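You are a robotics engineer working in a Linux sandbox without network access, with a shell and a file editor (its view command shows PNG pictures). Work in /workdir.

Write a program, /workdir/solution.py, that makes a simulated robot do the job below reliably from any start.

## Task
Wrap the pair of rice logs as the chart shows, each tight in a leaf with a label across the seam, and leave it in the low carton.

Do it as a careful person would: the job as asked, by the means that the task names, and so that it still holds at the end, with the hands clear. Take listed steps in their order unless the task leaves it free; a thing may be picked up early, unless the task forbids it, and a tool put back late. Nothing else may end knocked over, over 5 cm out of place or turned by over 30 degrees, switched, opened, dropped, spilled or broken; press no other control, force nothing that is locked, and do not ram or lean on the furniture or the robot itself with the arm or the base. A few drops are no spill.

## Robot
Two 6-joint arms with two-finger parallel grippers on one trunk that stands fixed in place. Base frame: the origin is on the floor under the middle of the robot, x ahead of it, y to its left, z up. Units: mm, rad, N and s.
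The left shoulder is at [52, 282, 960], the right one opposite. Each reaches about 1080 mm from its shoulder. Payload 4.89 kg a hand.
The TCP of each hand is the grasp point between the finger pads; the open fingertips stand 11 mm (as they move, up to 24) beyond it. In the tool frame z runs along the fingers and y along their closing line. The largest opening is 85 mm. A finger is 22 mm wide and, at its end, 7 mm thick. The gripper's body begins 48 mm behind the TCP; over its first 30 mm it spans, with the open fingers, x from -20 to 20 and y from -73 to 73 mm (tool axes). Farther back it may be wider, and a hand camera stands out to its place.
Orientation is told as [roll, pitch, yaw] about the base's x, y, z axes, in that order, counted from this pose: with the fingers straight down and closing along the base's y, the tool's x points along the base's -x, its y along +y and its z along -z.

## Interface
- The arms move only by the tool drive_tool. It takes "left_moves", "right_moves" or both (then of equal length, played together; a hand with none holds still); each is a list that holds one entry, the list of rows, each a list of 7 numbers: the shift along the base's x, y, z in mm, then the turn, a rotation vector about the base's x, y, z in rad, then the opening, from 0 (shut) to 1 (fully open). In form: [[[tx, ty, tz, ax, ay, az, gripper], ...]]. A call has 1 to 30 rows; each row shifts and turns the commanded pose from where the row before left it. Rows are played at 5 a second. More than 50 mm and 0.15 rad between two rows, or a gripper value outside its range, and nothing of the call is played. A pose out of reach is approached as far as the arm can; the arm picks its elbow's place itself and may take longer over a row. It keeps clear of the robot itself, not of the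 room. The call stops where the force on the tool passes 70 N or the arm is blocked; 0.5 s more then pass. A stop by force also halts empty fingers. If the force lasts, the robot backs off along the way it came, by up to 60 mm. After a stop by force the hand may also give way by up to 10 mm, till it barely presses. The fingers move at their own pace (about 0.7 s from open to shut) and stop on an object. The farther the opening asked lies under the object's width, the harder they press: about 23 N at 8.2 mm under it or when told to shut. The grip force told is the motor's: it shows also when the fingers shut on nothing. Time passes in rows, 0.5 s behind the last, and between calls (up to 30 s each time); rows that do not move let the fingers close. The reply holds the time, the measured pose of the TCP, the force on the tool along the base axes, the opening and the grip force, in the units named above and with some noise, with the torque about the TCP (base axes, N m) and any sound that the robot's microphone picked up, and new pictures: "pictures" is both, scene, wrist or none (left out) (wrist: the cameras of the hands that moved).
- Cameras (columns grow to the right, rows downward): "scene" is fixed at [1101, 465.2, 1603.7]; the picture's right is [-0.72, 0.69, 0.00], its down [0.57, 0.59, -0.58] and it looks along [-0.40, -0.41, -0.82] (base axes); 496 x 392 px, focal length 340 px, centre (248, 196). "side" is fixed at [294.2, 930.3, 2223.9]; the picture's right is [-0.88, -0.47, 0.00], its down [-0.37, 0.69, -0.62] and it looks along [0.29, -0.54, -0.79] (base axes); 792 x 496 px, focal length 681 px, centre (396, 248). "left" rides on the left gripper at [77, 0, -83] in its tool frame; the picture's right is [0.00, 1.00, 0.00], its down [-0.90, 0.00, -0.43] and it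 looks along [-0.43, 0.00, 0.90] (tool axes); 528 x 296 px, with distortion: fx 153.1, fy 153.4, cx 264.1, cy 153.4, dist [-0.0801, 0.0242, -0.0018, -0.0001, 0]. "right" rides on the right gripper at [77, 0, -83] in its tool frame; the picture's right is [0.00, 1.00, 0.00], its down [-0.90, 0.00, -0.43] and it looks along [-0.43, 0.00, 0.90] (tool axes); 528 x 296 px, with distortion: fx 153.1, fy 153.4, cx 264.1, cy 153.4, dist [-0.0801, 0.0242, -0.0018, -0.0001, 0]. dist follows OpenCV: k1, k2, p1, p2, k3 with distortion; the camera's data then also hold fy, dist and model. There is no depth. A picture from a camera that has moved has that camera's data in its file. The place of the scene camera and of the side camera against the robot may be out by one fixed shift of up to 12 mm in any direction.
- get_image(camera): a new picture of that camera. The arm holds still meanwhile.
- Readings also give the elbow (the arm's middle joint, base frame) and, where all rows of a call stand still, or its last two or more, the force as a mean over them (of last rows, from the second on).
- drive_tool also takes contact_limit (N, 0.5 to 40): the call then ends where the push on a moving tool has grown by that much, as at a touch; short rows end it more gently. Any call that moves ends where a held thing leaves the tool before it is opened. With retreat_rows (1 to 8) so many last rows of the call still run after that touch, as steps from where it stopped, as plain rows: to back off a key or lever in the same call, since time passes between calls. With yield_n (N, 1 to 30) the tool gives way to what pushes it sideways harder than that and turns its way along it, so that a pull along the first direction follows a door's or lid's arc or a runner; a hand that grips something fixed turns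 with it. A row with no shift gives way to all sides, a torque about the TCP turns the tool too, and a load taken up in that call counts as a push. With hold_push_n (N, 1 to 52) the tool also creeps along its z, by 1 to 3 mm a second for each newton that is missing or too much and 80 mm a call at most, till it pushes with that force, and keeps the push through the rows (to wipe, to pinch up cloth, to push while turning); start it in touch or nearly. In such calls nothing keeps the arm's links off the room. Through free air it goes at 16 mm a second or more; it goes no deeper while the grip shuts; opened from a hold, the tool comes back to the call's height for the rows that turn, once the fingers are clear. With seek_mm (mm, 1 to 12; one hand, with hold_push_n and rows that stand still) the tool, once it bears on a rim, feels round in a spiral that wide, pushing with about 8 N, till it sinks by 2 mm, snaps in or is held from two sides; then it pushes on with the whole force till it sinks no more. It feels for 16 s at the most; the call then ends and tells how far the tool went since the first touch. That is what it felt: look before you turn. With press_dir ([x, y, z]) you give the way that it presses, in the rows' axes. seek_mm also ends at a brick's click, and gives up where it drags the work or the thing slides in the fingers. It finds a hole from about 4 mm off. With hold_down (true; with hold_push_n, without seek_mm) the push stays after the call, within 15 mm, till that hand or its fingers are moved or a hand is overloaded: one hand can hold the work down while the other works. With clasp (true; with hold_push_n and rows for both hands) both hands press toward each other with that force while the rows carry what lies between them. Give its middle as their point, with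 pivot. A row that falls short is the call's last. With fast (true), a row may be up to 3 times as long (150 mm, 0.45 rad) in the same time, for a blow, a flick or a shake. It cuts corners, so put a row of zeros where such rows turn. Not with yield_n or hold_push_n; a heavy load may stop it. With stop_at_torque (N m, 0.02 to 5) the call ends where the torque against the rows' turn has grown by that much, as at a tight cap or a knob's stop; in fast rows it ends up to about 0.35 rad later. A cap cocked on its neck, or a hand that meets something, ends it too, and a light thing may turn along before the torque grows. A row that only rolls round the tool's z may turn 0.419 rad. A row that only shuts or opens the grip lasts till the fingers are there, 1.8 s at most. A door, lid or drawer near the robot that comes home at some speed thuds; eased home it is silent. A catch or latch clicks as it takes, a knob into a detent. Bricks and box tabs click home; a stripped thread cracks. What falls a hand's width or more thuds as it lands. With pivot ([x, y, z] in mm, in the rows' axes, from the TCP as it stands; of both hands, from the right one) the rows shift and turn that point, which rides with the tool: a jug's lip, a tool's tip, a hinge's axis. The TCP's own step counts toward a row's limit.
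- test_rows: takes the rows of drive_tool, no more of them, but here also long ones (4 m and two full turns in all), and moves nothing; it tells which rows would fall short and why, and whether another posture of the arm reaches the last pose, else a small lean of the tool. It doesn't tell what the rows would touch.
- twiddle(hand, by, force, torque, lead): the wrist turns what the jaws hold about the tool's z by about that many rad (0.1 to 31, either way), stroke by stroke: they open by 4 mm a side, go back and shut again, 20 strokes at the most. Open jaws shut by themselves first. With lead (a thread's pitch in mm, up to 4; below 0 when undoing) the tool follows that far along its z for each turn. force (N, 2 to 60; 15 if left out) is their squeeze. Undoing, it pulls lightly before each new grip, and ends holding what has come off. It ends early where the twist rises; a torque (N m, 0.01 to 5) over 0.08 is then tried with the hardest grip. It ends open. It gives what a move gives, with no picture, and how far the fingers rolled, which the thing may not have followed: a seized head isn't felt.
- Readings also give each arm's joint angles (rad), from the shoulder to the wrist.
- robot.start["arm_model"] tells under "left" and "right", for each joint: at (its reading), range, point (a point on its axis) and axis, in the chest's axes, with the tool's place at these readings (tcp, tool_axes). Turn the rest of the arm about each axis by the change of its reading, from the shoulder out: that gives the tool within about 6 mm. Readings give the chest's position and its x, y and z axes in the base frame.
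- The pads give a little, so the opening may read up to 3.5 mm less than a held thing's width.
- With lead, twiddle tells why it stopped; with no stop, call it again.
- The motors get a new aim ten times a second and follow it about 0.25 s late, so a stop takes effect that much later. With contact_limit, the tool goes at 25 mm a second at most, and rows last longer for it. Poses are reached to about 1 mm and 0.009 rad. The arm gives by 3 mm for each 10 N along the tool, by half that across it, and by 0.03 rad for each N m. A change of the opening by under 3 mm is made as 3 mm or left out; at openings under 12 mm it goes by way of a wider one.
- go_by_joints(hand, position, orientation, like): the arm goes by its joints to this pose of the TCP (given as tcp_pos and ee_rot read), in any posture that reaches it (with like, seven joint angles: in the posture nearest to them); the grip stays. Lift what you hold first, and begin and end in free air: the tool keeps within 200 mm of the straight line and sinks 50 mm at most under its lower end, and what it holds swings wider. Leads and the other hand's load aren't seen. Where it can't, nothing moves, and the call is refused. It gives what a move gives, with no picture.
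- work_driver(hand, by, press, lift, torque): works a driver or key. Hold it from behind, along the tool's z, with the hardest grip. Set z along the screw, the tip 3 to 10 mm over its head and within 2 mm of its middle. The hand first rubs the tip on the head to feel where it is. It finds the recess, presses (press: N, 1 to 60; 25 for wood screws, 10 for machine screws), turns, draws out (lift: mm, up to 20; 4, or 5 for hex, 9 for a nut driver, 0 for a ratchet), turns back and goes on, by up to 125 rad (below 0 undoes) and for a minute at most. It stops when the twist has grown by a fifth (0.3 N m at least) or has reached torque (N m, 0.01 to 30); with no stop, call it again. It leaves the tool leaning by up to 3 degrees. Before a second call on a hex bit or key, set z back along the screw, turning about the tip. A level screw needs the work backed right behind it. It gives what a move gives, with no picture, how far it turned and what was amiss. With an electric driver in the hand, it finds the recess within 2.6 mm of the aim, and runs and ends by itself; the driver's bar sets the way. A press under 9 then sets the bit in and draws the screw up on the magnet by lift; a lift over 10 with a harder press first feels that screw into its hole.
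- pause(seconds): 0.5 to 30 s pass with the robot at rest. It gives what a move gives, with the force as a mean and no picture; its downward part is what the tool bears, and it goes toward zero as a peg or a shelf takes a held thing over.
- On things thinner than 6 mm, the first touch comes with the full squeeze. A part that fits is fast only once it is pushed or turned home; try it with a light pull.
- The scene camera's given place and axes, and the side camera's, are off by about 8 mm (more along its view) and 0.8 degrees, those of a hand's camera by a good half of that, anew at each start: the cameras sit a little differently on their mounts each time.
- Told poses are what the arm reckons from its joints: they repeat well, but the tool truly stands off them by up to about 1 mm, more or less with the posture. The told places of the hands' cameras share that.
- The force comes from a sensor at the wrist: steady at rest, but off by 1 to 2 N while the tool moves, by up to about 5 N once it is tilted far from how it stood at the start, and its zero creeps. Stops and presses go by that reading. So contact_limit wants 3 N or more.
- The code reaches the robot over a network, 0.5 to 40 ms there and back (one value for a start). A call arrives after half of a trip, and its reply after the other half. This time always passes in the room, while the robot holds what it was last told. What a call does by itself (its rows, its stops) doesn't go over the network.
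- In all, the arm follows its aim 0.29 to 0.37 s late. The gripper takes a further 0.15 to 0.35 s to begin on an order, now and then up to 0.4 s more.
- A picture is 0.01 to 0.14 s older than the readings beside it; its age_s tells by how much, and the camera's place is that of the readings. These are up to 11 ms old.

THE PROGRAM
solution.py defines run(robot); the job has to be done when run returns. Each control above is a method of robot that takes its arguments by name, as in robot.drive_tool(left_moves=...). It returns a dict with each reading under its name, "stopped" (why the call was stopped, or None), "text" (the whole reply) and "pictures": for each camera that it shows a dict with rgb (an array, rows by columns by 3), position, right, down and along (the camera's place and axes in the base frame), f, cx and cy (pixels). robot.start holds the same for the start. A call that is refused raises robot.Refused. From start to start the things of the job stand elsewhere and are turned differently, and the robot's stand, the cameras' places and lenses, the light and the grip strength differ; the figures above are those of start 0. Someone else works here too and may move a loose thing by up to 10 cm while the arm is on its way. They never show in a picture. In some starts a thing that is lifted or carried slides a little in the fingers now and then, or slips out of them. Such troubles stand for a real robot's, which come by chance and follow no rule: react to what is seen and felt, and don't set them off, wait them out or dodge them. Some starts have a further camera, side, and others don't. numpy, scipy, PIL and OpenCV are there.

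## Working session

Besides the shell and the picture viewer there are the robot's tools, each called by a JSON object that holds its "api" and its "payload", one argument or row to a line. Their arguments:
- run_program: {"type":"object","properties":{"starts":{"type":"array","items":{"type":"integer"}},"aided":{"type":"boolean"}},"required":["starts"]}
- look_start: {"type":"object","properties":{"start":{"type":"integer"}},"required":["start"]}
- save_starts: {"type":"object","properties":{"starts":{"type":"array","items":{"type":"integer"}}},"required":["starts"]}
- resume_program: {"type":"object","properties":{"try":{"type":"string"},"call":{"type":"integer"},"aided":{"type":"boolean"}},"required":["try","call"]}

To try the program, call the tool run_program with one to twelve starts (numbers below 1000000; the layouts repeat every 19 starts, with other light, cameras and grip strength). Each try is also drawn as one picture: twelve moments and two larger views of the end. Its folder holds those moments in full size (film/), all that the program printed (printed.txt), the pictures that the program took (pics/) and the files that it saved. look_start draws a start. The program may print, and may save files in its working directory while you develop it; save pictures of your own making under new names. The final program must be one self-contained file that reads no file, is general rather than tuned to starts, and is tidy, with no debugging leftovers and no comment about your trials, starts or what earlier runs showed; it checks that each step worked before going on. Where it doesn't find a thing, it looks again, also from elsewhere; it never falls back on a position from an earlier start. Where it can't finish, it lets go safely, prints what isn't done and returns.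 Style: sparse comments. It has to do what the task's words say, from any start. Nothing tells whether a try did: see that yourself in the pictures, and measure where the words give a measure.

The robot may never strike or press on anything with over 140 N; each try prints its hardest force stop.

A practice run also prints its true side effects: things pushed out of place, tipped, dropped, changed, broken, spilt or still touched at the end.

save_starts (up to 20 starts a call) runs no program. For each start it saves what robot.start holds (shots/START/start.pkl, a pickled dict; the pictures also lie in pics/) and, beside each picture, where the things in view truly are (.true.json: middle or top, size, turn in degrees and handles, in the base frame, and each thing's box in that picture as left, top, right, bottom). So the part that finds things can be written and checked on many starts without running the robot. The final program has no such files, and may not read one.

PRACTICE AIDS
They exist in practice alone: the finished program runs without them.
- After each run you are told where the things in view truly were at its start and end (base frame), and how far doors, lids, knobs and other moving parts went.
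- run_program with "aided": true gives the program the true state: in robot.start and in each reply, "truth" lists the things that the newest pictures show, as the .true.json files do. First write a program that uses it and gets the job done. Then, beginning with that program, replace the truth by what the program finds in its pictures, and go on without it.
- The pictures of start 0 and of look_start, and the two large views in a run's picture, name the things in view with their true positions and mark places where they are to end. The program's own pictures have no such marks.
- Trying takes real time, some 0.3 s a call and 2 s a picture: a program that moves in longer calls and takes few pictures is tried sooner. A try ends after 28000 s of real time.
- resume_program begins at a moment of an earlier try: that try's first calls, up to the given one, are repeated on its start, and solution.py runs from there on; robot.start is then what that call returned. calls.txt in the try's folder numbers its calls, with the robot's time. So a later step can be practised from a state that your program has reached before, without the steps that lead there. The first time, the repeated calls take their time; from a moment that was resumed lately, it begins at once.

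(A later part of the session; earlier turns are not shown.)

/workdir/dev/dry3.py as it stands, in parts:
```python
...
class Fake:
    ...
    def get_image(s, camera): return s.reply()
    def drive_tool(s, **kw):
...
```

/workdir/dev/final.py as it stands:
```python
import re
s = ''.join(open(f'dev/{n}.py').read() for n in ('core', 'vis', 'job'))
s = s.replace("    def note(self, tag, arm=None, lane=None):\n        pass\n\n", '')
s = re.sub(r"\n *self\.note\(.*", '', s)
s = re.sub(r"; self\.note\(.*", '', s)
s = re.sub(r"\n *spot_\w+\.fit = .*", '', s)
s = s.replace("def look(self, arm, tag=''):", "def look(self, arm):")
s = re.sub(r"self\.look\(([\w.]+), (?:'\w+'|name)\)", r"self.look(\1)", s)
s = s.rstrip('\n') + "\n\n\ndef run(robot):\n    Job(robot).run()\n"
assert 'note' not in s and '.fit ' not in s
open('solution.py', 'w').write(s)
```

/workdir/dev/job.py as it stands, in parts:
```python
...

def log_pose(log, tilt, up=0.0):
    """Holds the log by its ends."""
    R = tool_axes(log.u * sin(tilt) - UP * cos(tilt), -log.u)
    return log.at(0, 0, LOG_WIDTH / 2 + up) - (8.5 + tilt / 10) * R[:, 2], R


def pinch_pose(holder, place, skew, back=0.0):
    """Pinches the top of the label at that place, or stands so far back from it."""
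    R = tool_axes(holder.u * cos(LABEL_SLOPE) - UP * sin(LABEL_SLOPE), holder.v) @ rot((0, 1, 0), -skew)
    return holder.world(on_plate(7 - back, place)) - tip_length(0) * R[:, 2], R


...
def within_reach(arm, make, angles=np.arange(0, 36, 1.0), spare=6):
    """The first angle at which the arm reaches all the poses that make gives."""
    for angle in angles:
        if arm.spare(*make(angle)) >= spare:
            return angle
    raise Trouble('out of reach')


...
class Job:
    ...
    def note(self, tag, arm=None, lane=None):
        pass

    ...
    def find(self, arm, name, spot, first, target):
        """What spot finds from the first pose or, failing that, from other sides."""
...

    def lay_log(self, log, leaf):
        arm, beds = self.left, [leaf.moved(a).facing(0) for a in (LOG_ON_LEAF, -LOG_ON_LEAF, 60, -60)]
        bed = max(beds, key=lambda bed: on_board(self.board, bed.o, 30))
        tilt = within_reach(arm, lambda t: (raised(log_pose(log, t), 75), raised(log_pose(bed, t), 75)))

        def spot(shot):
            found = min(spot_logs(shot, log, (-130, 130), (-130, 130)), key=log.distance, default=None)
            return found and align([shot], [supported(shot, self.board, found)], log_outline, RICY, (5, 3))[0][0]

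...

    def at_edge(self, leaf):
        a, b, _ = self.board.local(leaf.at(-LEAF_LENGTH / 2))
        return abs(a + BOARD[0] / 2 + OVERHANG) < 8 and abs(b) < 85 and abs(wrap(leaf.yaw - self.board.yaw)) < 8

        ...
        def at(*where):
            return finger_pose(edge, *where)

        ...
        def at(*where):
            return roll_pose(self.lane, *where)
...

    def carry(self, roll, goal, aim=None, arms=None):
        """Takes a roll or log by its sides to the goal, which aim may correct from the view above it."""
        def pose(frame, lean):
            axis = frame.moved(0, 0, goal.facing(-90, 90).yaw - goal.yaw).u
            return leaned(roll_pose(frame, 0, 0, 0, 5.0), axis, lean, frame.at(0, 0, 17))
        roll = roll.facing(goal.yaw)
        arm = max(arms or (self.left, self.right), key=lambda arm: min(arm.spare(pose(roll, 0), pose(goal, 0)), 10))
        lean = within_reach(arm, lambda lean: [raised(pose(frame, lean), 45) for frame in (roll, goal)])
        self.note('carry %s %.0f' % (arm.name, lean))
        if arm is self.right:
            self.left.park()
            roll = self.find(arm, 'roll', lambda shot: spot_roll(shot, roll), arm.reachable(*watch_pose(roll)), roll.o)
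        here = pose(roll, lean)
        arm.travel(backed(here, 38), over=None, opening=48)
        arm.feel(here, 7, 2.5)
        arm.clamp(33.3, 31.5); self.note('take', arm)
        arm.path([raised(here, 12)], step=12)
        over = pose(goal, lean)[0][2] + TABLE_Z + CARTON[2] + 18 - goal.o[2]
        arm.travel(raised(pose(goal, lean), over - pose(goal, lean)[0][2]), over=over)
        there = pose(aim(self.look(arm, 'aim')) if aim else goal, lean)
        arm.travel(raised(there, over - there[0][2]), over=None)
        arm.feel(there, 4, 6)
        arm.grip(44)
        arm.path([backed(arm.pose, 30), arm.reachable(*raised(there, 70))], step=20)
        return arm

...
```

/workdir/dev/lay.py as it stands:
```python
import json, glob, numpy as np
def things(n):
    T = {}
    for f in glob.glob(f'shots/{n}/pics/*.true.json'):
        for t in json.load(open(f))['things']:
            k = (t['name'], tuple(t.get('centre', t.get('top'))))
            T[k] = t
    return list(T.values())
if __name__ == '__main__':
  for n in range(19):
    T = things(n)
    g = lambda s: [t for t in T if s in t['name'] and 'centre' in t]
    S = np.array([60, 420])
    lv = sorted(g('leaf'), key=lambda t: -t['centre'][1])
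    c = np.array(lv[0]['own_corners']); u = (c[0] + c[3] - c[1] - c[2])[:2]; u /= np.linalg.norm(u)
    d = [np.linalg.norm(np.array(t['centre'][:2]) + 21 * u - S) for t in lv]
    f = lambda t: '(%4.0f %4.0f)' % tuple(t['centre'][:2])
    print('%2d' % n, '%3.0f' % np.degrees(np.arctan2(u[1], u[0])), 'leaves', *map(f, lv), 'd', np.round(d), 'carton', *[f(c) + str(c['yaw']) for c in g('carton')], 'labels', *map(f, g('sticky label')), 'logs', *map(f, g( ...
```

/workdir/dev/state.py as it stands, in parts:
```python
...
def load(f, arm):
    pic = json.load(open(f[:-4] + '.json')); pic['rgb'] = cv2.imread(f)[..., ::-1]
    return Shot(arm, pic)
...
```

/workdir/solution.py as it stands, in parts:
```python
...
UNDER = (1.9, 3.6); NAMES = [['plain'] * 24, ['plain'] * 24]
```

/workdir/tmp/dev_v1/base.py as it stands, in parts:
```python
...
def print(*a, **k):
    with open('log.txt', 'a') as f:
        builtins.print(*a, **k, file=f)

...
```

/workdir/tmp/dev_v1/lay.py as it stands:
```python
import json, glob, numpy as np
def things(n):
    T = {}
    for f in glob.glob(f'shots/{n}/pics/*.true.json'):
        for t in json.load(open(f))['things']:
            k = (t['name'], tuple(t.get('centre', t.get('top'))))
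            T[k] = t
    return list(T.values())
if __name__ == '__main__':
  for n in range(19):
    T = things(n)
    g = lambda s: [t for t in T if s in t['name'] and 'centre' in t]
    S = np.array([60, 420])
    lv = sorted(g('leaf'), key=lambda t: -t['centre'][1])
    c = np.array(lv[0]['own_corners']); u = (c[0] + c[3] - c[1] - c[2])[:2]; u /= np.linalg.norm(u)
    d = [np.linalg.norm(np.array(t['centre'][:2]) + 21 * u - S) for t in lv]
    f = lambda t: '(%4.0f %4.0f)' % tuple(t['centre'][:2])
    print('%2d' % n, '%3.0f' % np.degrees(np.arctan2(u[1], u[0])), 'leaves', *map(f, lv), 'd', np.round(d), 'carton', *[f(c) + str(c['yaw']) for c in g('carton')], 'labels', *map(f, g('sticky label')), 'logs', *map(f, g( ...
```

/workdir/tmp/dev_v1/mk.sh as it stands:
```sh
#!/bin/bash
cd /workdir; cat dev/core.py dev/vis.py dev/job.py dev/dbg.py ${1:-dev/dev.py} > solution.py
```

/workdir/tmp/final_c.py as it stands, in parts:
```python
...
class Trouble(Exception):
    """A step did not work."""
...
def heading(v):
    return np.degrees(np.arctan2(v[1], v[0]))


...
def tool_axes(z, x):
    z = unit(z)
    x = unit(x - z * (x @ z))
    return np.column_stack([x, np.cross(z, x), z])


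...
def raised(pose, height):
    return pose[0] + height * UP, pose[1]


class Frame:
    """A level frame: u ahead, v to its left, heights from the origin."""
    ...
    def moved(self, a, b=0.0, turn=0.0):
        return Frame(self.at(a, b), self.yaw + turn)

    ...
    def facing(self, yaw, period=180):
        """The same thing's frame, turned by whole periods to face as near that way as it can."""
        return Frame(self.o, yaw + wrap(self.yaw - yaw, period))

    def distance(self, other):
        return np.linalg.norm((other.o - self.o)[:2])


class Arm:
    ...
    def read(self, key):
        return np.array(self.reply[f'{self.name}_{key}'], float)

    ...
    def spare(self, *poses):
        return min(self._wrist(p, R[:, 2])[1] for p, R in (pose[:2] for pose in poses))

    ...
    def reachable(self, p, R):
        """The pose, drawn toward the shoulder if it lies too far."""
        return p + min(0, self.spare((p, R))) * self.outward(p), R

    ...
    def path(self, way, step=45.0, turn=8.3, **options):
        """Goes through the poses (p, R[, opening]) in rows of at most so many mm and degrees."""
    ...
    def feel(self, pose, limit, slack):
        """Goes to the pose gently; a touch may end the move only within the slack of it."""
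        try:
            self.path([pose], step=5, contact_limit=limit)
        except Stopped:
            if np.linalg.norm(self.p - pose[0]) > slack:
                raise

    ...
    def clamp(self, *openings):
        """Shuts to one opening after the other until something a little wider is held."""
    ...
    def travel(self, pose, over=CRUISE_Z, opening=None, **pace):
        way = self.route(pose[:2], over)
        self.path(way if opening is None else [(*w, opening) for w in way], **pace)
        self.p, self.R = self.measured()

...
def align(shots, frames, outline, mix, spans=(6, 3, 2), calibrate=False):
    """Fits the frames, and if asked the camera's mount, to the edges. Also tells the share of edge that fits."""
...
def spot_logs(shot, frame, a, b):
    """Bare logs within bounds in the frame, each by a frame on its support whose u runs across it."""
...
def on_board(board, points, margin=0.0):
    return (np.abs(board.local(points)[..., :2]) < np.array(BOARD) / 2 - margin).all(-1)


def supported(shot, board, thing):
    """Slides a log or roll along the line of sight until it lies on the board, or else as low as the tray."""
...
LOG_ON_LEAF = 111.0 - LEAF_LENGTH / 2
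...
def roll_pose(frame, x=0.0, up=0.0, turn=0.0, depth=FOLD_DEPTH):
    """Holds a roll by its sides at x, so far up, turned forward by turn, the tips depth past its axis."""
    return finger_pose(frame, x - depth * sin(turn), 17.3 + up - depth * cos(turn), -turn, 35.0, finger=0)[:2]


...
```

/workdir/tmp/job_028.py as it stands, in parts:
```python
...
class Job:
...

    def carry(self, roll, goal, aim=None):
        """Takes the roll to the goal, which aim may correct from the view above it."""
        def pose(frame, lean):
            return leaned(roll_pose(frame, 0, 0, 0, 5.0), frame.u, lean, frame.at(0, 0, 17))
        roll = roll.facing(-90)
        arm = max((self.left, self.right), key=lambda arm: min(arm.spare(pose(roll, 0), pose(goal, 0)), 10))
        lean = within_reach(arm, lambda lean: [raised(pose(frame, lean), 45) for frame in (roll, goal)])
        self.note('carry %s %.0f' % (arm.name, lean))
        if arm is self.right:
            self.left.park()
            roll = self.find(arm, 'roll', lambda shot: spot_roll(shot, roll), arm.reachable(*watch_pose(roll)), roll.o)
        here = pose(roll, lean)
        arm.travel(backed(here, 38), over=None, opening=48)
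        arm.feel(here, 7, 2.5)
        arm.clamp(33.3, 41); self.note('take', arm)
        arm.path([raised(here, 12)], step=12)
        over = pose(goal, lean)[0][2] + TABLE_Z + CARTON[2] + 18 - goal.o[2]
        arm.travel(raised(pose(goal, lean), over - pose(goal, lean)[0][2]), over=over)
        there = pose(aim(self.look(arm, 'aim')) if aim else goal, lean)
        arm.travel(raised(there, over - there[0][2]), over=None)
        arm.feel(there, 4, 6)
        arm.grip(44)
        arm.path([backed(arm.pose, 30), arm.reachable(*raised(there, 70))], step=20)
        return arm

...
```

{"api": "resume_program", "payload": {
  "try": "059_start396",
  "call": 35,
  "aided": true
}}

```text
start 396: the program ran to its end; ended at 127 s after 55 calls; force stops 0; side effects: wr rice broken; wr rice broken; picture: runs/081_start396/film.png
truly, at the start (base frame, mm): low carton top [786.0, -337.0, 744.0], turned -80.0 degrees; long banana leaf middle [816.0, 67.0, 765.0], its own corners [[893.0, 112.0, 765.0], [730.0, 92.0, 765.0], [738.0, 23.0, 765.0], [902.0, 43.0, 765.0]], 100% lying open; long banana leaf middle [831.0, -52.0, 765.0], its own corners [[908.0, -7.0, 765.0], [744.0, -27.0, 765.0], [753.0, -97.0, 765.0], [917.0, -76.0, 765.0]], 100% lying open; sticky rice log middle [845.0, 281.0, 760.0], turned 3.0 degrees; sticky rice log middle [915.0, 285.0, 760.0], turned 3.0 degrees; sticky label middle [933.0, -334.0, 834.0], its own corners [[919.0, -352.0, 858.0], [947.0, -353.0, 858.0], [947.0, -315.0, 809.0], [919.0, -315.0, 809.0]], 71% lying open; sticky label middle [987.0, -334.0, 834.0], its own corners [[973.0, -353.0, 858.0], [1001.0, -353.0, 858.0], [1001.0, -315.0, 809.0], [973.0, -315.0, 809.0]], 71% lying open; low carton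 middle [786.0, -337.0, 760.0], turned -80.0 degrees; small blue tray middle [880.0, 283.0, 745.0], turned -87.0 degrees; wrapping board middle [851.0, 11.0, 752.0], turned -83.0 degrees; label holder middle [960.0, -265.0, 791.0], turned 0.0 degrees
truly, at the end (base frame, mm): low carton top [786.0, -337.0, 744.0], turned -80.0 degrees; long banana leaf middle [816.0, 67.0, 765.0], its own corners [[893.0, 112.0, 765.0], [730.0, 92.0, 765.0], [738.0, 23.0, 765.0], [902.0, 43.0, 765.0]], 100% lying open; long banana leaf middle [831.0, -52.0, 765.0], its own corners [[908.0, -7.0, 765.0], [744.0, -27.0, 765.0], [753.0, -97.0, 765.0], [917.0, -76.0, 765.0]], 100% lying open; sticky rice log middle [844.0, 283.0, 760.0], turned 5.0 degrees; sticky rice log middle [915.0, 285.0, 760.0], turned 3.0 degrees; sticky label middle [933.0, -334.0, 834.0], its own corners [[919.0, -352.0, 858.0], [947.0, -353.0, 858.0], [947.0, -315.0, 809.0], [919.0, -315.0, 809.0]], 71% lying open; sticky label middle [987.0, -334.0, 834.0], its own corners [[973.0, -353.0, 858.0], [1001.0, -353.0, 858.0], [1001.0, -315.0, 809.0], [973.0, -315.0, 809.0]], 71% lying open; small blue tray middle [880.0, 283.0, 745.0], turned -87.0 degrees; wrapping board middle [851.0, 11.0, 752.0], turned -83.0 degrees; low carton middle [786.0, -337.0, 760.0], turned -80.0 degrees; wrapping chart middle [1171.0, 37.0, 873.0], turned -90.0 degrees
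55.4:56.4/4 55.3:56.4/3 55.5:56.4/3 54.6:55.4/6 55.9:56.1/4 54.8:55.1/0 DENT 52.6:53.1/3 52.2:53.1/3 52.9:53.5/1 DENT
54.8:55.4/6 54.4:56.1/5 55.2:56.1/5 55.0:56.1/5 55.6:56.1/1 DENT 51.8:52.5/3 52.1:52.8/2 DENT
```

{"api": "resume_program", "payload": {
  "try": "034_start318",
  "call": 32,
  "aided": true
}}

```text
start 318: the program ran to its end; ended at 184 s after 88 calls; force stops 0; side effects: wr rice broken; picture: runs/082_start318/film.png
truly, at the start (base frame, mm): low carton top [736.0, -224.0, 744.0], turned -89.0 degrees; long banana leaf middle [785.0, 99.0, 765.0], its own corners [[858.0, 151.0, 765.0], [697.0, 116.0, 765.0], [712.0, 48.0, 765.0], [873.0, 83.0, 765.0]], 100% lying open; long banana leaf middle [810.0, -18.0, 765.0], its own corners [[884.0, 34.0, 765.0], [722.0, -1.0, 765.0], [737.0, -69.0, 765.0], [898.0, -35.0, 765.0]], 100% lying open; sticky rice log middle [702.0, 295.0, 760.0], turned -1.0 degrees; sticky rice log middle [772.0, 293.0, 760.0], turned -1.0 degrees; sticky label middle [886.0, -259.0, 834.0], its own corners [[865.0, -268.0, 858.0], [889.0, -282.0, 858.0], [907.0, -249.0, 809.0], [883.0, -236.0, 809.0]], 71% lying open; sticky label middle [933.0, -285.0, 834.0], its own corners [[912.0, -295.0, 858.0], [936.0, -308.0, 858.0], [954.0, -276.0, 809.0], [930.0, -262.0, 809.0]], 71% lying open; low carton middle [736.0, -224.0, 760.0], turned -89.0 degrees; small blue tray middle [737.0, 294.0, 745.0], turned -91.0 degrees; label holder middle [943.0, -212.0, 791.0], turned -29.0 degrees
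truly, at the end (base frame, mm): low carton top [736.0, -224.0, 744.0], turned -89.0 degrees; long banana leaf middle [785.0, 99.0, 765.0], its own corners [[858.0, 151.0, 765.0], [697.0, 116.0, 765.0], [712.0, 48.0, 765.0], [873.0, 83.0, 765.0]], 100% lying open; long banana leaf middle [810.0, -18.0, 765.0], its own corners [[884.0, 34.0, 765.0], [722.0, -1.0, 765.0], [737.0, -69.0, 765.0], [898.0, -35.0, 765.0]], 100% lying open; sticky rice log middle [702.0, 296.0, 760.0], turned 0.0 degrees; sticky rice log middle [772.0, 294.0, 760.0], turned -1.0 degrees; sticky label middle [886.0, -259.0, 834.0], its own corners [[865.0, -268.0, 858.0], [889.0, -282.0, 858.0], [907.0, -249.0, 809.0], [883.0, -236.0, 809.0]], 71% lying open; sticky label middle [933.0, -285.0, 834.0], its own corners [[912.0, -295.0, 858.0], [936.0, -308.0, 858.0], [954.0, -276.0, 809.0], [930.0, -262.0, 809.0]], 71% lying open; small blue tray middle [737.0, 295.0, 745.0], turned -92.0 degrees; wrapping board middle [825.0, 47.0, 752.0], turned -78.0 degrees; low carton middle [736.0, -224.0, 760.0], turned -89.0 degrees; wrapping chart middle [1120.0, 200.0, 873.0], turned -78.0 degrees
55.7:56.4/4 55.3:56.0/5 55.6:56.4/4 55.5:56.0/1 DENT 53.0:54.7/5 52.4:54.3/8 53.0:54.7/5 52.2:54.0/9 52.8:54.7/5 52.9:54.7/0 DENT
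55.9:56.8/2 55.1:57.2/1 DENT 52.0:54.0/7 52.1:54.0/8 52.7:54.3/5 51.8:54.0/8 51.8:54.0/8 52.1:54.0/8 53.0:54.3/5 52.9:52.8/6 52.0:50.4/22 52.6:53.2/2 52.2:53.2/3 51.8:53.2/3 52.8:53.6/2 52.7:53.6/2 53.1:53.6/0 DENT
```

```bash
cd /workdir && cat > tmp/grips5.py <<'E'
import numpy as np, time, os
rng = np.random.default_rng(int.from_bytes(os.urandom(4), 'little'))
def run(robot):
    def grip(o): return robot.drive_tool(left_moves=[[[0,0,0,0,0,0,float(o)/85]]])
    def move(v, a=0, o=72, n=4): return robot.drive_tool(left_moves=[[[*map(float, np.array(v)/n),0,0,float(a/n),o/85]]*n])
    r = move((0, 0, 45))
    logs = sorted((t for t in robot.get_image(camera='left')['truth'] if 'log' in t['name'] and 'centre' in t), key=lambda t: np.linalg.norm(np.array(t['centre'][:2]) - r['left_tcp_pos'][:2]))
    for log, under in zip(logs, UNDER):
        r = move(np.array(log['centre']) + (0, 0, 60) - r['left_tcp_pos'], np.radians(log['yaw'] - 90) - r['left_ee_rot'][2], 48, 12)
        move((0, 0, -41.5), 0, 48)
        out = []
        for i in range(N):
            move((1.2 * (-1) ** i, 0, 0), 0.03 * (-1) ** i, 48, 1); o = 33 - rng.uniform(*under); a = grip(o); b = robot.pause(seconds=0.8)
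            out.append('%.1f:%.1f/%.0f' % (o, b['left_gripper_width'], b['left_gripper_force']) + ('K%.0f' % a['left_gripper_force'] if abs(a['left_gripper_force'] - b['left_gripper_force']) > 3 else '') + ('S' if a['stopped'] or b['stopped'] else ''))
        print(' '.join(out))
        grip(48); r = move((0, 0, 41.5), 0, 48)
E
cp tmp/grips5.py solution.py; echo "N = 16; UNDER = (2, 3.6), (3.6, 5.2)" >> solution.py
```

```text
(no output)
```

{"api": "resume_program", "payload": {
  "try": "059_start396",
  "call": 35,
  "aided": true
}}

```text
start 396: the program ran to its end; ended at 203 s after 106 calls; force stops 0; side effects: wr rice broken; picture: runs/083_start396/film.png
truly, at the start (base frame, mm): low carton top [786.0, -337.0, 744.0], turned -80.0 degrees; long banana leaf middle [816.0, 67.0, 765.0], its own corners [[893.0, 112.0, 765.0], [730.0, 92.0, 765.0], [738.0, 23.0, 765.0], [902.0, 43.0, 765.0]], 100% lying open; long banana leaf middle [831.0, -52.0, 765.0], its own corners [[908.0, -7.0, 765.0], [744.0, -27.0, 765.0], [753.0, -97.0, 765.0], [917.0, -76.0, 765.0]], 100% lying open; sticky rice log middle [845.0, 281.0, 760.0], turned 3.0 degrees; sticky rice log middle [915.0, 285.0, 760.0], turned 3.0 degrees; sticky label middle [933.0, -334.0, 834.0], its own corners [[919.0, -352.0, 858.0], [947.0, -353.0, 858.0], [947.0, -315.0, 809.0], [919.0, -315.0, 809.0]], 71% lying open; sticky label middle [987.0, -334.0, 834.0], its own corners [[973.0, -353.0, 858.0], [1001.0, -353.0, 858.0], [1001.0, -315.0, 809.0], [973.0, -315.0, 809.0]], 71% lying open; low carton middle [786.0, -337.0, 760.0], turned -80.0 degrees; small blue tray middle [880.0, 283.0, 745.0], turned -87.0 degrees; wrapping board middle [851.0, 11.0,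 752.0], turned -83.0 degrees; label holder middle [960.0, -265.0, 791.0], turned 0.0 degrees
truly, at the end (base frame, mm): low carton top [786.0, -337.0, 744.0], turned -80.0 degrees; long banana leaf middle [816.0, 67.0, 765.0], its own corners [[893.0, 112.0, 765.0], [730.0, 92.0, 765.0], [738.0, 23.0, 765.0], [902.0, 43.0, 765.0]], 100% lying open; long banana leaf middle [831.0, -52.0, 765.0], its own corners [[908.0, -7.0, 765.0], [744.0, -27.0, 765.0], [753.0, -97.0, 765.0], [917.0, -76.0, 765.0]], 100% lying open; sticky rice log middle [845.0, 283.0, 760.0], turned 3.0 degrees; sticky rice log middle [914.0, 285.0, 760.0], turned 3.0 degrees; sticky label middle [933.0, -334.0, 834.0], its own corners [[919.0, -352.0, 858.0], [947.0, -353.0, 858.0], [947.0, -315.0, 809.0], [919.0, -315.0, 809.0]], 71% lying open; sticky label middle [987.0, -334.0, 834.0], its own corners [[973.0, -353.0, 858.0], [1001.0, -353.0, 858.0], [1001.0, -315.0, 809.0], [973.0, -315.0, 809.0]], 71% lying open; small blue tray middle [880.0, 283.0, 745.0], turned -87.0 degrees; wrapping board middle [851.0, 11.0, 752.0], turned -83.0 degrees; low carton middle [786.0, -337.0, 760.0], turned -80.0 degrees; wrapping chart middle [1171.0, 37.0, 873.0], turned -90.0 degrees
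30.2:31.7/8 29.4:31.7/8 30.7:31.7/7 30.7:30.4/0S 29.9:30.4/0 30.9:31.4/0 30.3:30.4/0 30.8:31.4/0 30.7:31.4/0 30.5:30.4/0 30.0:30.4/0 30.3:30.4/0 30.3:30.4/0 30.6:30.4/0 30.4:30.4/0 30.3:30.4/0
28.9:31.4/11 28.7:31.4/12 29.3:31.4/11 29.2:31.4/10 28.6:31.4/12 28.7:31.4/11 28.5:31.4/13 28.8:31.4/11 28.9:31.4/11 28.4:31.4/12 27.9:30.7/15 28.2:31.4/13 27.9:30.7/17 28.4:30.7/14 27.8:30.7/17 29.0:31.4/12
```

```bash
cd /workdir && cat > tmp/side_reach.py <<'E'
import sys, pickle, numpy as np
sys.path.insert(0, 'dev')
from lay import things
ns = {}
exec(open('tmp/final_c.py').read(), ns)
globals().update({k: v for k, v in ns.items() if not k.startswith('__')})
class R: pass
for n in range(19):
    r = R(); r.start = pickle.load(open(f'shots/{n}/start.pkl', 'rb')); arm = Arm(r, 'left')
    T = things(n); get = lambda s: [t for t in T if s in t['name'] and 'centre' in t]
    uniq = lambda L: [t for i, t in enumerate(L) if all(np.linalg.norm(np.array(t['centre']) - u['centre']) > 5 for u in L[:i])]
    lv = [Frame(t['centre'], heading(np.array(t['own_corners'])[[0, 3]].sum(0) - np.array(t['own_corners'])[[1, 2]].sum(0))) for t in sorted(uniq(get('leaf')), key=lambda t: -t['centre'][1])]
    logs = sorted([Frame((*t['centre'][:2], 744), t['yaw']) for t in uniq(get('log'))], key=lambda f: f.o[0])
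    out = []
    for f in logs + [l.moved(LOG_ON_LEAF) for l in lv]:
        def need(up):
            for t in range(60):
                if arm.spare(roll_pose(f, 0, up, -t, 5.0)) >= 4: return t
        out.append('(%.0f,%.0f) %s/%s' % (*f.o[:2], need(0), need(45)))
    print(n, ' '.join(out))
E
python3 tmp/side_reach.py; cp tmp/grips5.py solution.py; echo "N = 20; UNDER = (3.9, 5.2), (3.9, 5.2)" >> solution.py
```

```text
0 (785,368) 0/0 (855,371) 0/0 (822,116) 0/0 (813,-4) 0/0
1 (768,198) 0/0 (837,188) 0/0 (874,-9) 4/6 (861,-128) 18/19
2 (811,266) 0/0 (878,245) 0/0 (844,48) 0/0 (844,-72) 6/8
3 (831,481) 0/0 (895,453) 0/0 (838,229) 0/0 (813,112) 0/0
4 (825,235) 0/0 (895,241) 0/0 (834,37) 0/0 (814,-81) 1/2
5 (801,337) 0/0 (859,298) 0/0 (857,75) 0/0 (849,-45) 3/5
6 (736,302) 0/0 (805,315) 0/0 (841,67) 0/0 (828,-52) 0/1
7 (735,380) 0/0 (802,402) 0/0 (833,187) 0/0 (818,68) 0/0
8 (793,325) 0/0 (858,301) 0/0 (842,74) 0/0 (820,-44) 0/0
9 (745,469) 0/0 (813,452) 0/0 (876,256) 0/0 (853,138) 0/0
10 (773,450) 0/0 (843,460) 0/0 (864,240) 0/0 (879,121) 0/0
11 (747,406) 0/0 (816,392) 0/0 (838,184) 0/0 (812,67) 0/0
12 (711,286) 0/0 (779,303) 0/0 (822,82) 0/0 (846,-35) 2/3
13 (735,311) 0/0 (801,287) 0/0 (809,53) 0/0 (818,-66) 0/1
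14 (702,295) 0/0 (772,293) 0/0 (813,105) 0/0 (838,-12) 0/0
15 (750,493) 0/0 (820,495) 0/0 (837,289) 0/0 (843,169) 0/0
16 (845,281) 0/0 (915,285) 0/0 (844,70) 0/0 (859,-48) 7/8
17 (850,381) 0/0 (920,379) 0/0 (823,140) 0/0 (825,21) 0/0
18 (808,342) 0/0 (878,345) 0/0 (824,113) 0/0 (823,-7) 0/0
```

{"api": "resume_program", "payload": {
  "try": "034_start314",
  "call": 32,
  "aided": true
}}

```text
start 314: the program ran to its end; ended at 261 s after 130 calls; force stops 0; side effects: wr rice broken; picture: runs/084_start314/film.png
truly, at the start (base frame, mm): low carton top [764.0, -139.0, 744.0], turned -90.0 degrees; long banana leaf middle [836.0, 236.0, 765.0], its own corners [[913.0, 282.0, 765.0], [749.0, 261.0, 765.0], [758.0, 191.0, 765.0], [922.0, 212.0, 765.0]], 100% lying open; long banana leaf middle [851.0, 117.0, 765.0], its own corners [[928.0, 162.0, 765.0], [765.0, 142.0, 765.0], [774.0, 72.0, 765.0], [937.0, 93.0, 765.0]], 100% lying open; sticky rice log middle [773.0, 450.0, 760.0], turned 9.0 degrees; sticky rice log middle [843.0, 460.0, 760.0], turned 9.0 degrees; sticky label middle [919.0, -151.0, 834.0], its own corners [[902.0, -167.0, 858.0], [929.0, -173.0, 858.0], [936.0, -136.0, 809.0], [909.0, -131.0, 809.0]], 69% lying open; sticky label middle [972.0, -162.0, 834.0], its own corners [[955.0, -178.0, 858.0], [982.0, -183.0, 858.0], [989.0, -146.0, 809.0], [962.0, -141.0, 809.0]], 71% lying open; low carton middle [764.0, -139.0, 760.0], turned -90.0 degrees; small blue tray middle [808.0, 455.0, 745.0], turned -81.0 degrees; wrapping board middle [871.0, 180.0, 752.0], turned -83.0 degrees
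truly, at the end (base frame, mm): low carton top [764.0, -139.0, 744.0], turned -90.0 degrees; long banana leaf middle [836.0, 236.0, 765.0], its own corners [[913.0, 282.0, 765.0], [749.0, 261.0, 765.0], [758.0, 191.0, 765.0], [922.0, 212.0, 765.0]], 100% lying open; long banana leaf middle [851.0, 117.0, 765.0], its own corners [[928.0, 162.0, 765.0], [765.0, 142.0, 765.0], [774.0, 72.0, 765.0], [937.0, 93.0, 765.0]], 100% lying open; sticky rice log middle [772.0, 450.0, 760.0], turned 9.0 degrees; sticky rice log middle [844.0, 462.0, 760.0], turned 10.0 degrees; sticky label middle [919.0, -151.0, 834.0], its own corners [[902.0, -167.0, 858.0], [929.0, -173.0, 858.0], [936.0, -136.0, 809.0], [909.0, -131.0, 809.0]], 69% lying open; sticky label middle [972.0, -162.0, 834.0], its own corners [[955.0, -178.0, 858.0], [982.0, -183.0, 858.0], [989.0, -146.0, 809.0], [962.0, -141.0, 809.0]], 71% lying open; small blue tray middle [807.0, 455.0, 745.0], turned -81.0 degrees; wrapping board middle [871.0, 180.0, 752.0], turned -83.0 degrees; wrapping chart middle [1142.0, 319.0, 873.0], turned -81.0 degrees; low carton middle [764.0, -139.0, 760.0], turned -90.0 degrees
27.9:30.8/18 28.5:30.8/14 28.1:30.8/13 29.0:31.2/12 28.9:30.8/12 29.0:30.8/12 28.3:30.8/15 28.6:31.2/12 28.0:30.8/16 28.8:30.8/12 28.9:30.8/13 28.2:30.8/15 28.1:30.8/13 28.5:30.8/14 28.3:30.8/12 27.9:30.8/15 28.6:30.8/12 28.8:31.2/12 27.8:30.8/16 28.4:30.8/14
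29.0:31.2/12 28.8:30.8/12 27.9:30.8/13 28.0:30.4/12 28.1:30.4/13 28.5:30.8/10 28.4:30.4/10 28.5:30.4/11 28.0:30.4/9 28.3:30.4/9 29.1:30.8/6 28.7:30.4/7 28.7:30.4/8 29.1:30.8/6 27.9:30.4/9 28.6:30.4/8 28.4:30.4/8 28.9:28.8/1S 28.0:28.4/2 29.0:29.3/0
```

```bash
cd /workdir && python3 - <<'E'
s=open('dev/job.py').read()
old=s[s.index("def log_pose(log, tilt, up=0.0):"):s.index("def pinch_pose(")]
new='''def log_pose(log, tilt, by_ends):
    """Holds the bare log, the fingers pointing forward by tilt. Held by its sides it tilts too, and drops back level."""
    if not by_ends:
        return roll_pose(log, -LOG_WIDTH / 2 * sin(tilt), 0, -tilt, 5.0)
    R = tool_axes(log.u * sin(tilt) - UP * cos(tilt), -log.u)
    return log.at(0, 0, LOG_WIDTH / 2) - (8.5 + tilt / 10) * R[:, 2], R


'''
s=s.replace(old,new)
old=s[s.index("    def lay_log(self, log, leaf):"):s.index("    def at_edge(self, leaf):")]
new='''    def see_log(self, log, tilt, by_ends):
        """The log as it lies now, seen from over the grip."""
        def spot(shot):
            found = min(spot_logs(shot, log, (-130, 130), (-130, 130)), key=log.distance, default=None)
            return found and align([shot], [supported(shot, self.board, found)], log_outline, RICY, (5, 3))[0][0]
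        arm = self.left
        for _ in range(4):
            seen = self.find(arm, 'log', spot, arm.reachable(*raised(log_pose(log, tilt, by_ends), 70)), log.o)
            moved, log = seen.distance(log), seen.facing(-20)
            if moved < 12:
                break
        return log

    def take_log(self, log, bed):
        """Takes the log by its sides or, failing that, by its ends, which dent sooner. Tells the pose on the bed."""
        arm = self.left
        needed = [within_reach(arm, lambda tilt: [raised(log_pose(frame, tilt, False), 38)]) for frame in (log, bed)]
        for by_ends in (False, True) if needed[0] < 4 and needed[1] < 13 else (True, False):
            tilts = [max(needed)] * 2 if by_ends else needed
            log = self.see_log(log, tilts[0], by_ends)
            pose = log_pose(log, tilts[0], by_ends)
            width = LOG_LENGTH - 2.4 if by_ends else LOG_WIDTH
            arm.travel(raised(pose, 38), over=None, opening=width + 16)
            try:
                arm.feel(pose, 6, 3)
            except Stopped:
                arm.path([arm.reachable(*raised(pose, 70))], step=20)
                if self.see_log(log, tilts[0], by_ends).distance(log) > 6:
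                    raise
                continue
            # Any nearer to the width, the jaws may jerk shut and dent the rice.
            arm.clamp(width - 4.4); self.note('log %s' % tilts, arm)
            return raised(log_pose(bed, tilts[1], by_ends), 0.7)
        raise Trouble('there is no room for the fingers beside the log')

    def lay_log(self, log, leaf):
        arm, beds = self.left, [leaf.moved(a).facing(0) for a in (LOG_ON_LEAF, -LOG_ON_LEAF, 60, -60)]
        pose = self.take_log(log.facing(-20), max(beds, key=lambda bed: on_board(self.board, bed.o, 30)))
        arm.path([raised(arm.pose, 12)], step=12)
        arm.travel(raised(pose, 20), over=pose[0][2] + 20)
        arm.path([raised(pose, 8)], step=12)
        arm.feel(pose, 4, 6)
        arm.grip(arm.opening + 18)
        arm.path([raised(pose, 25), (*arm.reachable(*raised(pose, 60)), FULL_OPEN)], step=25)

'''
s=s.replace(old,new)
s=s.replace("def carry(self, roll, goal, aim=None, arms=None):","def carry(self, roll, goal, aim=None):").replace("Takes a roll or log by its sides","Takes a roll by its sides").replace("max(arms or (self.left, self.right), key","max(self.left, self.right, key")
open('dev/job.py','w').write(s)
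E
python3 dev/final.py && python3 dev/dry3.py 2>&1 | grep -v "^  *Both" | cut -c1-200
```

```text
0 t408 236 (17, 'right', ['travel', 'carry', 'pack']) (154, 'right', ['grip', 'put_label', 'make_roll']) 
1 t420 242 (0, 'left', ['lay_log', 'make_bed', 'roll_up']) (154, 'right', ['grip', 'put_label', 'make_roll']) 
2 t416 239 (0, 'right', ['travel', 'put_label', 'make_roll']) (153, 'right', ['grip', 'put_label', 'make_roll']) 
3 t398 232 (0, 'left', ['travel', 'find', 'take_stock']) (154, 'right', ['grip', 'put_label', 'make_roll']) 
4 t418 239 (0, 'left', ['travel', 'park', 'carry']) (154, 'left', ['turn', 'put_label', 'make_roll']) 
5 t423 241 (0, 'left', ['travel', 'park', 'carry']) (154, 'right', ['grip', 'put_label', 'make_roll']) 
6 t421 239 (0, 'right', ['fetch_label', 'put_label', 'make_roll']) (154, 'right', ['grip', 'put_label', 'make_roll']) 
7 t411 238 (0, 'right', ['travel', 'find', 'carry']) (154, 'right', ['grip', 'put_label', 'make_roll']) 
8 t411 236 (0, 'left', ['lift_fold', 'roll_up', 'wrap_log']) (154, 'left', ['turn', 'put_label', 'make_roll']) 
9 t400 232 (13, 'right', ['travel', 'find', 'survey']) (154, 'right', ['grip', 'put_label', 'make_roll']) 
10 t399 232 (0, 'left', ['travel', 'find', 'inspect']) (154, 'right', ['grip', 'put_label', 'make_roll']) 
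11 t407 236 (0, 'right', ['fetch_label', 'put_label', 'make_roll']) (154, 'right', ['grip', 'put_label', 'make_roll']) 
12 t424 241 (0, 'left', ['travel', 'park', 'carry']) (154, 'right', ['grip', 'put_label', 'make_roll']) 
13 t425 241 (0, 'left', ['travel', 'park', 'carry']) (154, 'right', ['grip', 'put_label', 'make_roll']) 
14 t410 238 (0, 'left', ['lift_fold', 'roll_up', 'wrap_log']) (154, 'right', ['grip', 'put_label', 'make_roll']) 
15 t400 233 (6, 'right', ['grip', 'put_label', 'make_roll']) (154, 'right', ['grip', 'put_label', 'make_roll']) 
16 t422 241 (0, 'left', ['travel', 'park', 'carry']) (154, 'left', ['turn', 'put_label', 'make_roll']) 
17 t413 238 (0, 'right', ['fetch_label', 'put_label', 'make_roll']) (154, 'right', ['grip', 'put_label', 'make_roll']) 
18 t408 237 (14, 'left', ['lift_fold', 'roll_up', 'wrap_log']) (154, 'right', ['grip', 'put_label', 'make_roll']) 
```

```bash
cd /workdir && grep -n "def take_log" -A 24 solution.py | head -40 && ls runs | tail -3 && for d in runs/059_start396 runs/055_start3*; do echo -n "$d($(( ${d##*start} % 19 ))) "; done
```

```text
867:    def take_log(self, log, bed):
868-        """Takes the log by its sides or, failing that, by its ends, which dent sooner. Tells the pose on the bed."""
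869-        arm = self.left
870-        needed = [within_reach(arm, lambda tilt: [raised(log_pose(frame, tilt, False), 38)]) for frame in (log, bed)]
871-        for by_ends in (False, True) if needed[0] < 4 and needed[1] < 13 else (True, False):
872-            tilts = [max(needed)] * 2 if by_ends else needed
873-            log = self.see_log(log, tilts[0], by_ends)
874-            pose = log_pose(log, tilts[0], by_ends)
875-            width = LOG_LENGTH - 2.4 if by_ends else LOG_WIDTH
876-            arm.travel(raised(pose, 38), over=None, opening=width + 16)
877-            try:
878-                arm.feel(pose, 6, 3)
879-            except Stopped:
880-                arm.path([arm.reachable(*raised(pose, 70))], step=20)
881-                if self.see_log(log, tilts[0], by_ends).distance(log) > 6:
882-                    raise
883-                continue
884-            # Any nearer to the width, the jaws may jerk shut and dent the rice.
885-            arm.clamp(width - 4.4)
886-            return raised(log_pose(bed, tilts[1], by_ends), 0.7)
887-        raise Trouble('there is no room for the fingers beside the log')
888-
889-    def lay_log(self, log, leaf):
890-        arm, beds = self.left, [leaf.moved(a).facing(0) for a in (LOG_ON_LEAF, -LOG_ON_LEAF, 60, -60)]
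891-        pose = self.take_log(log.facing(-20), max(beds, key=lambda bed: on_board(self.board, bed.o, 30)))
082_start318
083_start396
084_start314
runs/059_start396(16) runs/055_start361(0) runs/055_start362(1) runs/055_start363(2) runs/055_start364(3) runs/055_start367(6) runs/055_start368(7) runs/055_start371(10) runs/055_start373(12) runs/055_start375(14) runs/055_start376(15) runs/055_start378(17) runs/055_start379(18) 
```

```bash
cd /workdir && ls && wc -l dev/*.py solution.py && cat dev/mk.sh && cat dev/final.py
```

```text
__pycache__
dev
pics
runs
shots
solution.py
start0
tmp
    20 dev/arch.py
   417 dev/base.py
    14 dev/chk.py
   262 dev/core.py
     8 dev/dbg.py
    67 dev/dev.py
    33 dev/dry.py
    67 dev/dry2.py
    67 dev/dry3.py
    20 dev/e1.py
    37 dev/e10.py
    32 dev/e11.py
    43 dev/e12.py
    27 dev/e13.py
    25 dev/e14.py
    42 dev/e15.py
    44 dev/e16.py
    24 dev/e2.py
    28 dev/e20.py
    67 dev/e21.py
     9 dev/e22.py
    60 dev/e23.py
    29 dev/e24.py
    34 dev/e3.py
    31 dev/e4.py
    33 dev/e5.py
    30 dev/e6.py
    33 dev/e7.py
    26 dev/e8.py
    28 dev/e9.py
    11 dev/est.py
    11 dev/final.py
    18 dev/folds.py
   626 dev/job.py
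    29 dev/kin.py
    18 dev/lay.py
    12 dev/ld.py
    18 dev/loose.py
    17 dev/mont.py
    14 dev/moved.py
    45 dev/off.py
     5 dev/pick.py
    19 dev/prof.py
    19 dev/res.py
    14 dev/res2.py
    29 dev/state.py
    16 dev/sum.py
     6 dev/tr.py
    32 dev/turns.py
   414 dev/vis.py
    14 dev/wind.py
  1286 solution.py
  4330 total
#!/bin/bash
cd /workdir; cat dev/core.py dev/vis.py dev/job.py dev/dbg.py ${1:-dev/dev.py} > solution.py
import re
s = ''.join(open(f'dev/{n}.py').read() for n in ('core', 'vis', 'job'))
s = s.replace("    def note(self, tag, arm=None, lane=None):\n        pass\n\n", '')
s = re.sub(r"\n *self\.note\(.*", '', s)
s = re.sub(r"; self\.note\(.*", '', s)
s = re.sub(r"\n *spot_\w+\.fit = .*", '', s)
s = s.replace("def look(self, arm, tag=''):", "def look(self, arm):")
s = re.sub(r"self\.look\(([\w.]+), (?:'\w+'|name)\)", r"self.look(\1)", s)
s = s.rstrip('\n') + "\n\n\ndef run(robot):\n    Job(robot).run()\n"
assert 'note' not in s and '.fit ' not in s
open('solution.py', 'w').write(s)
```

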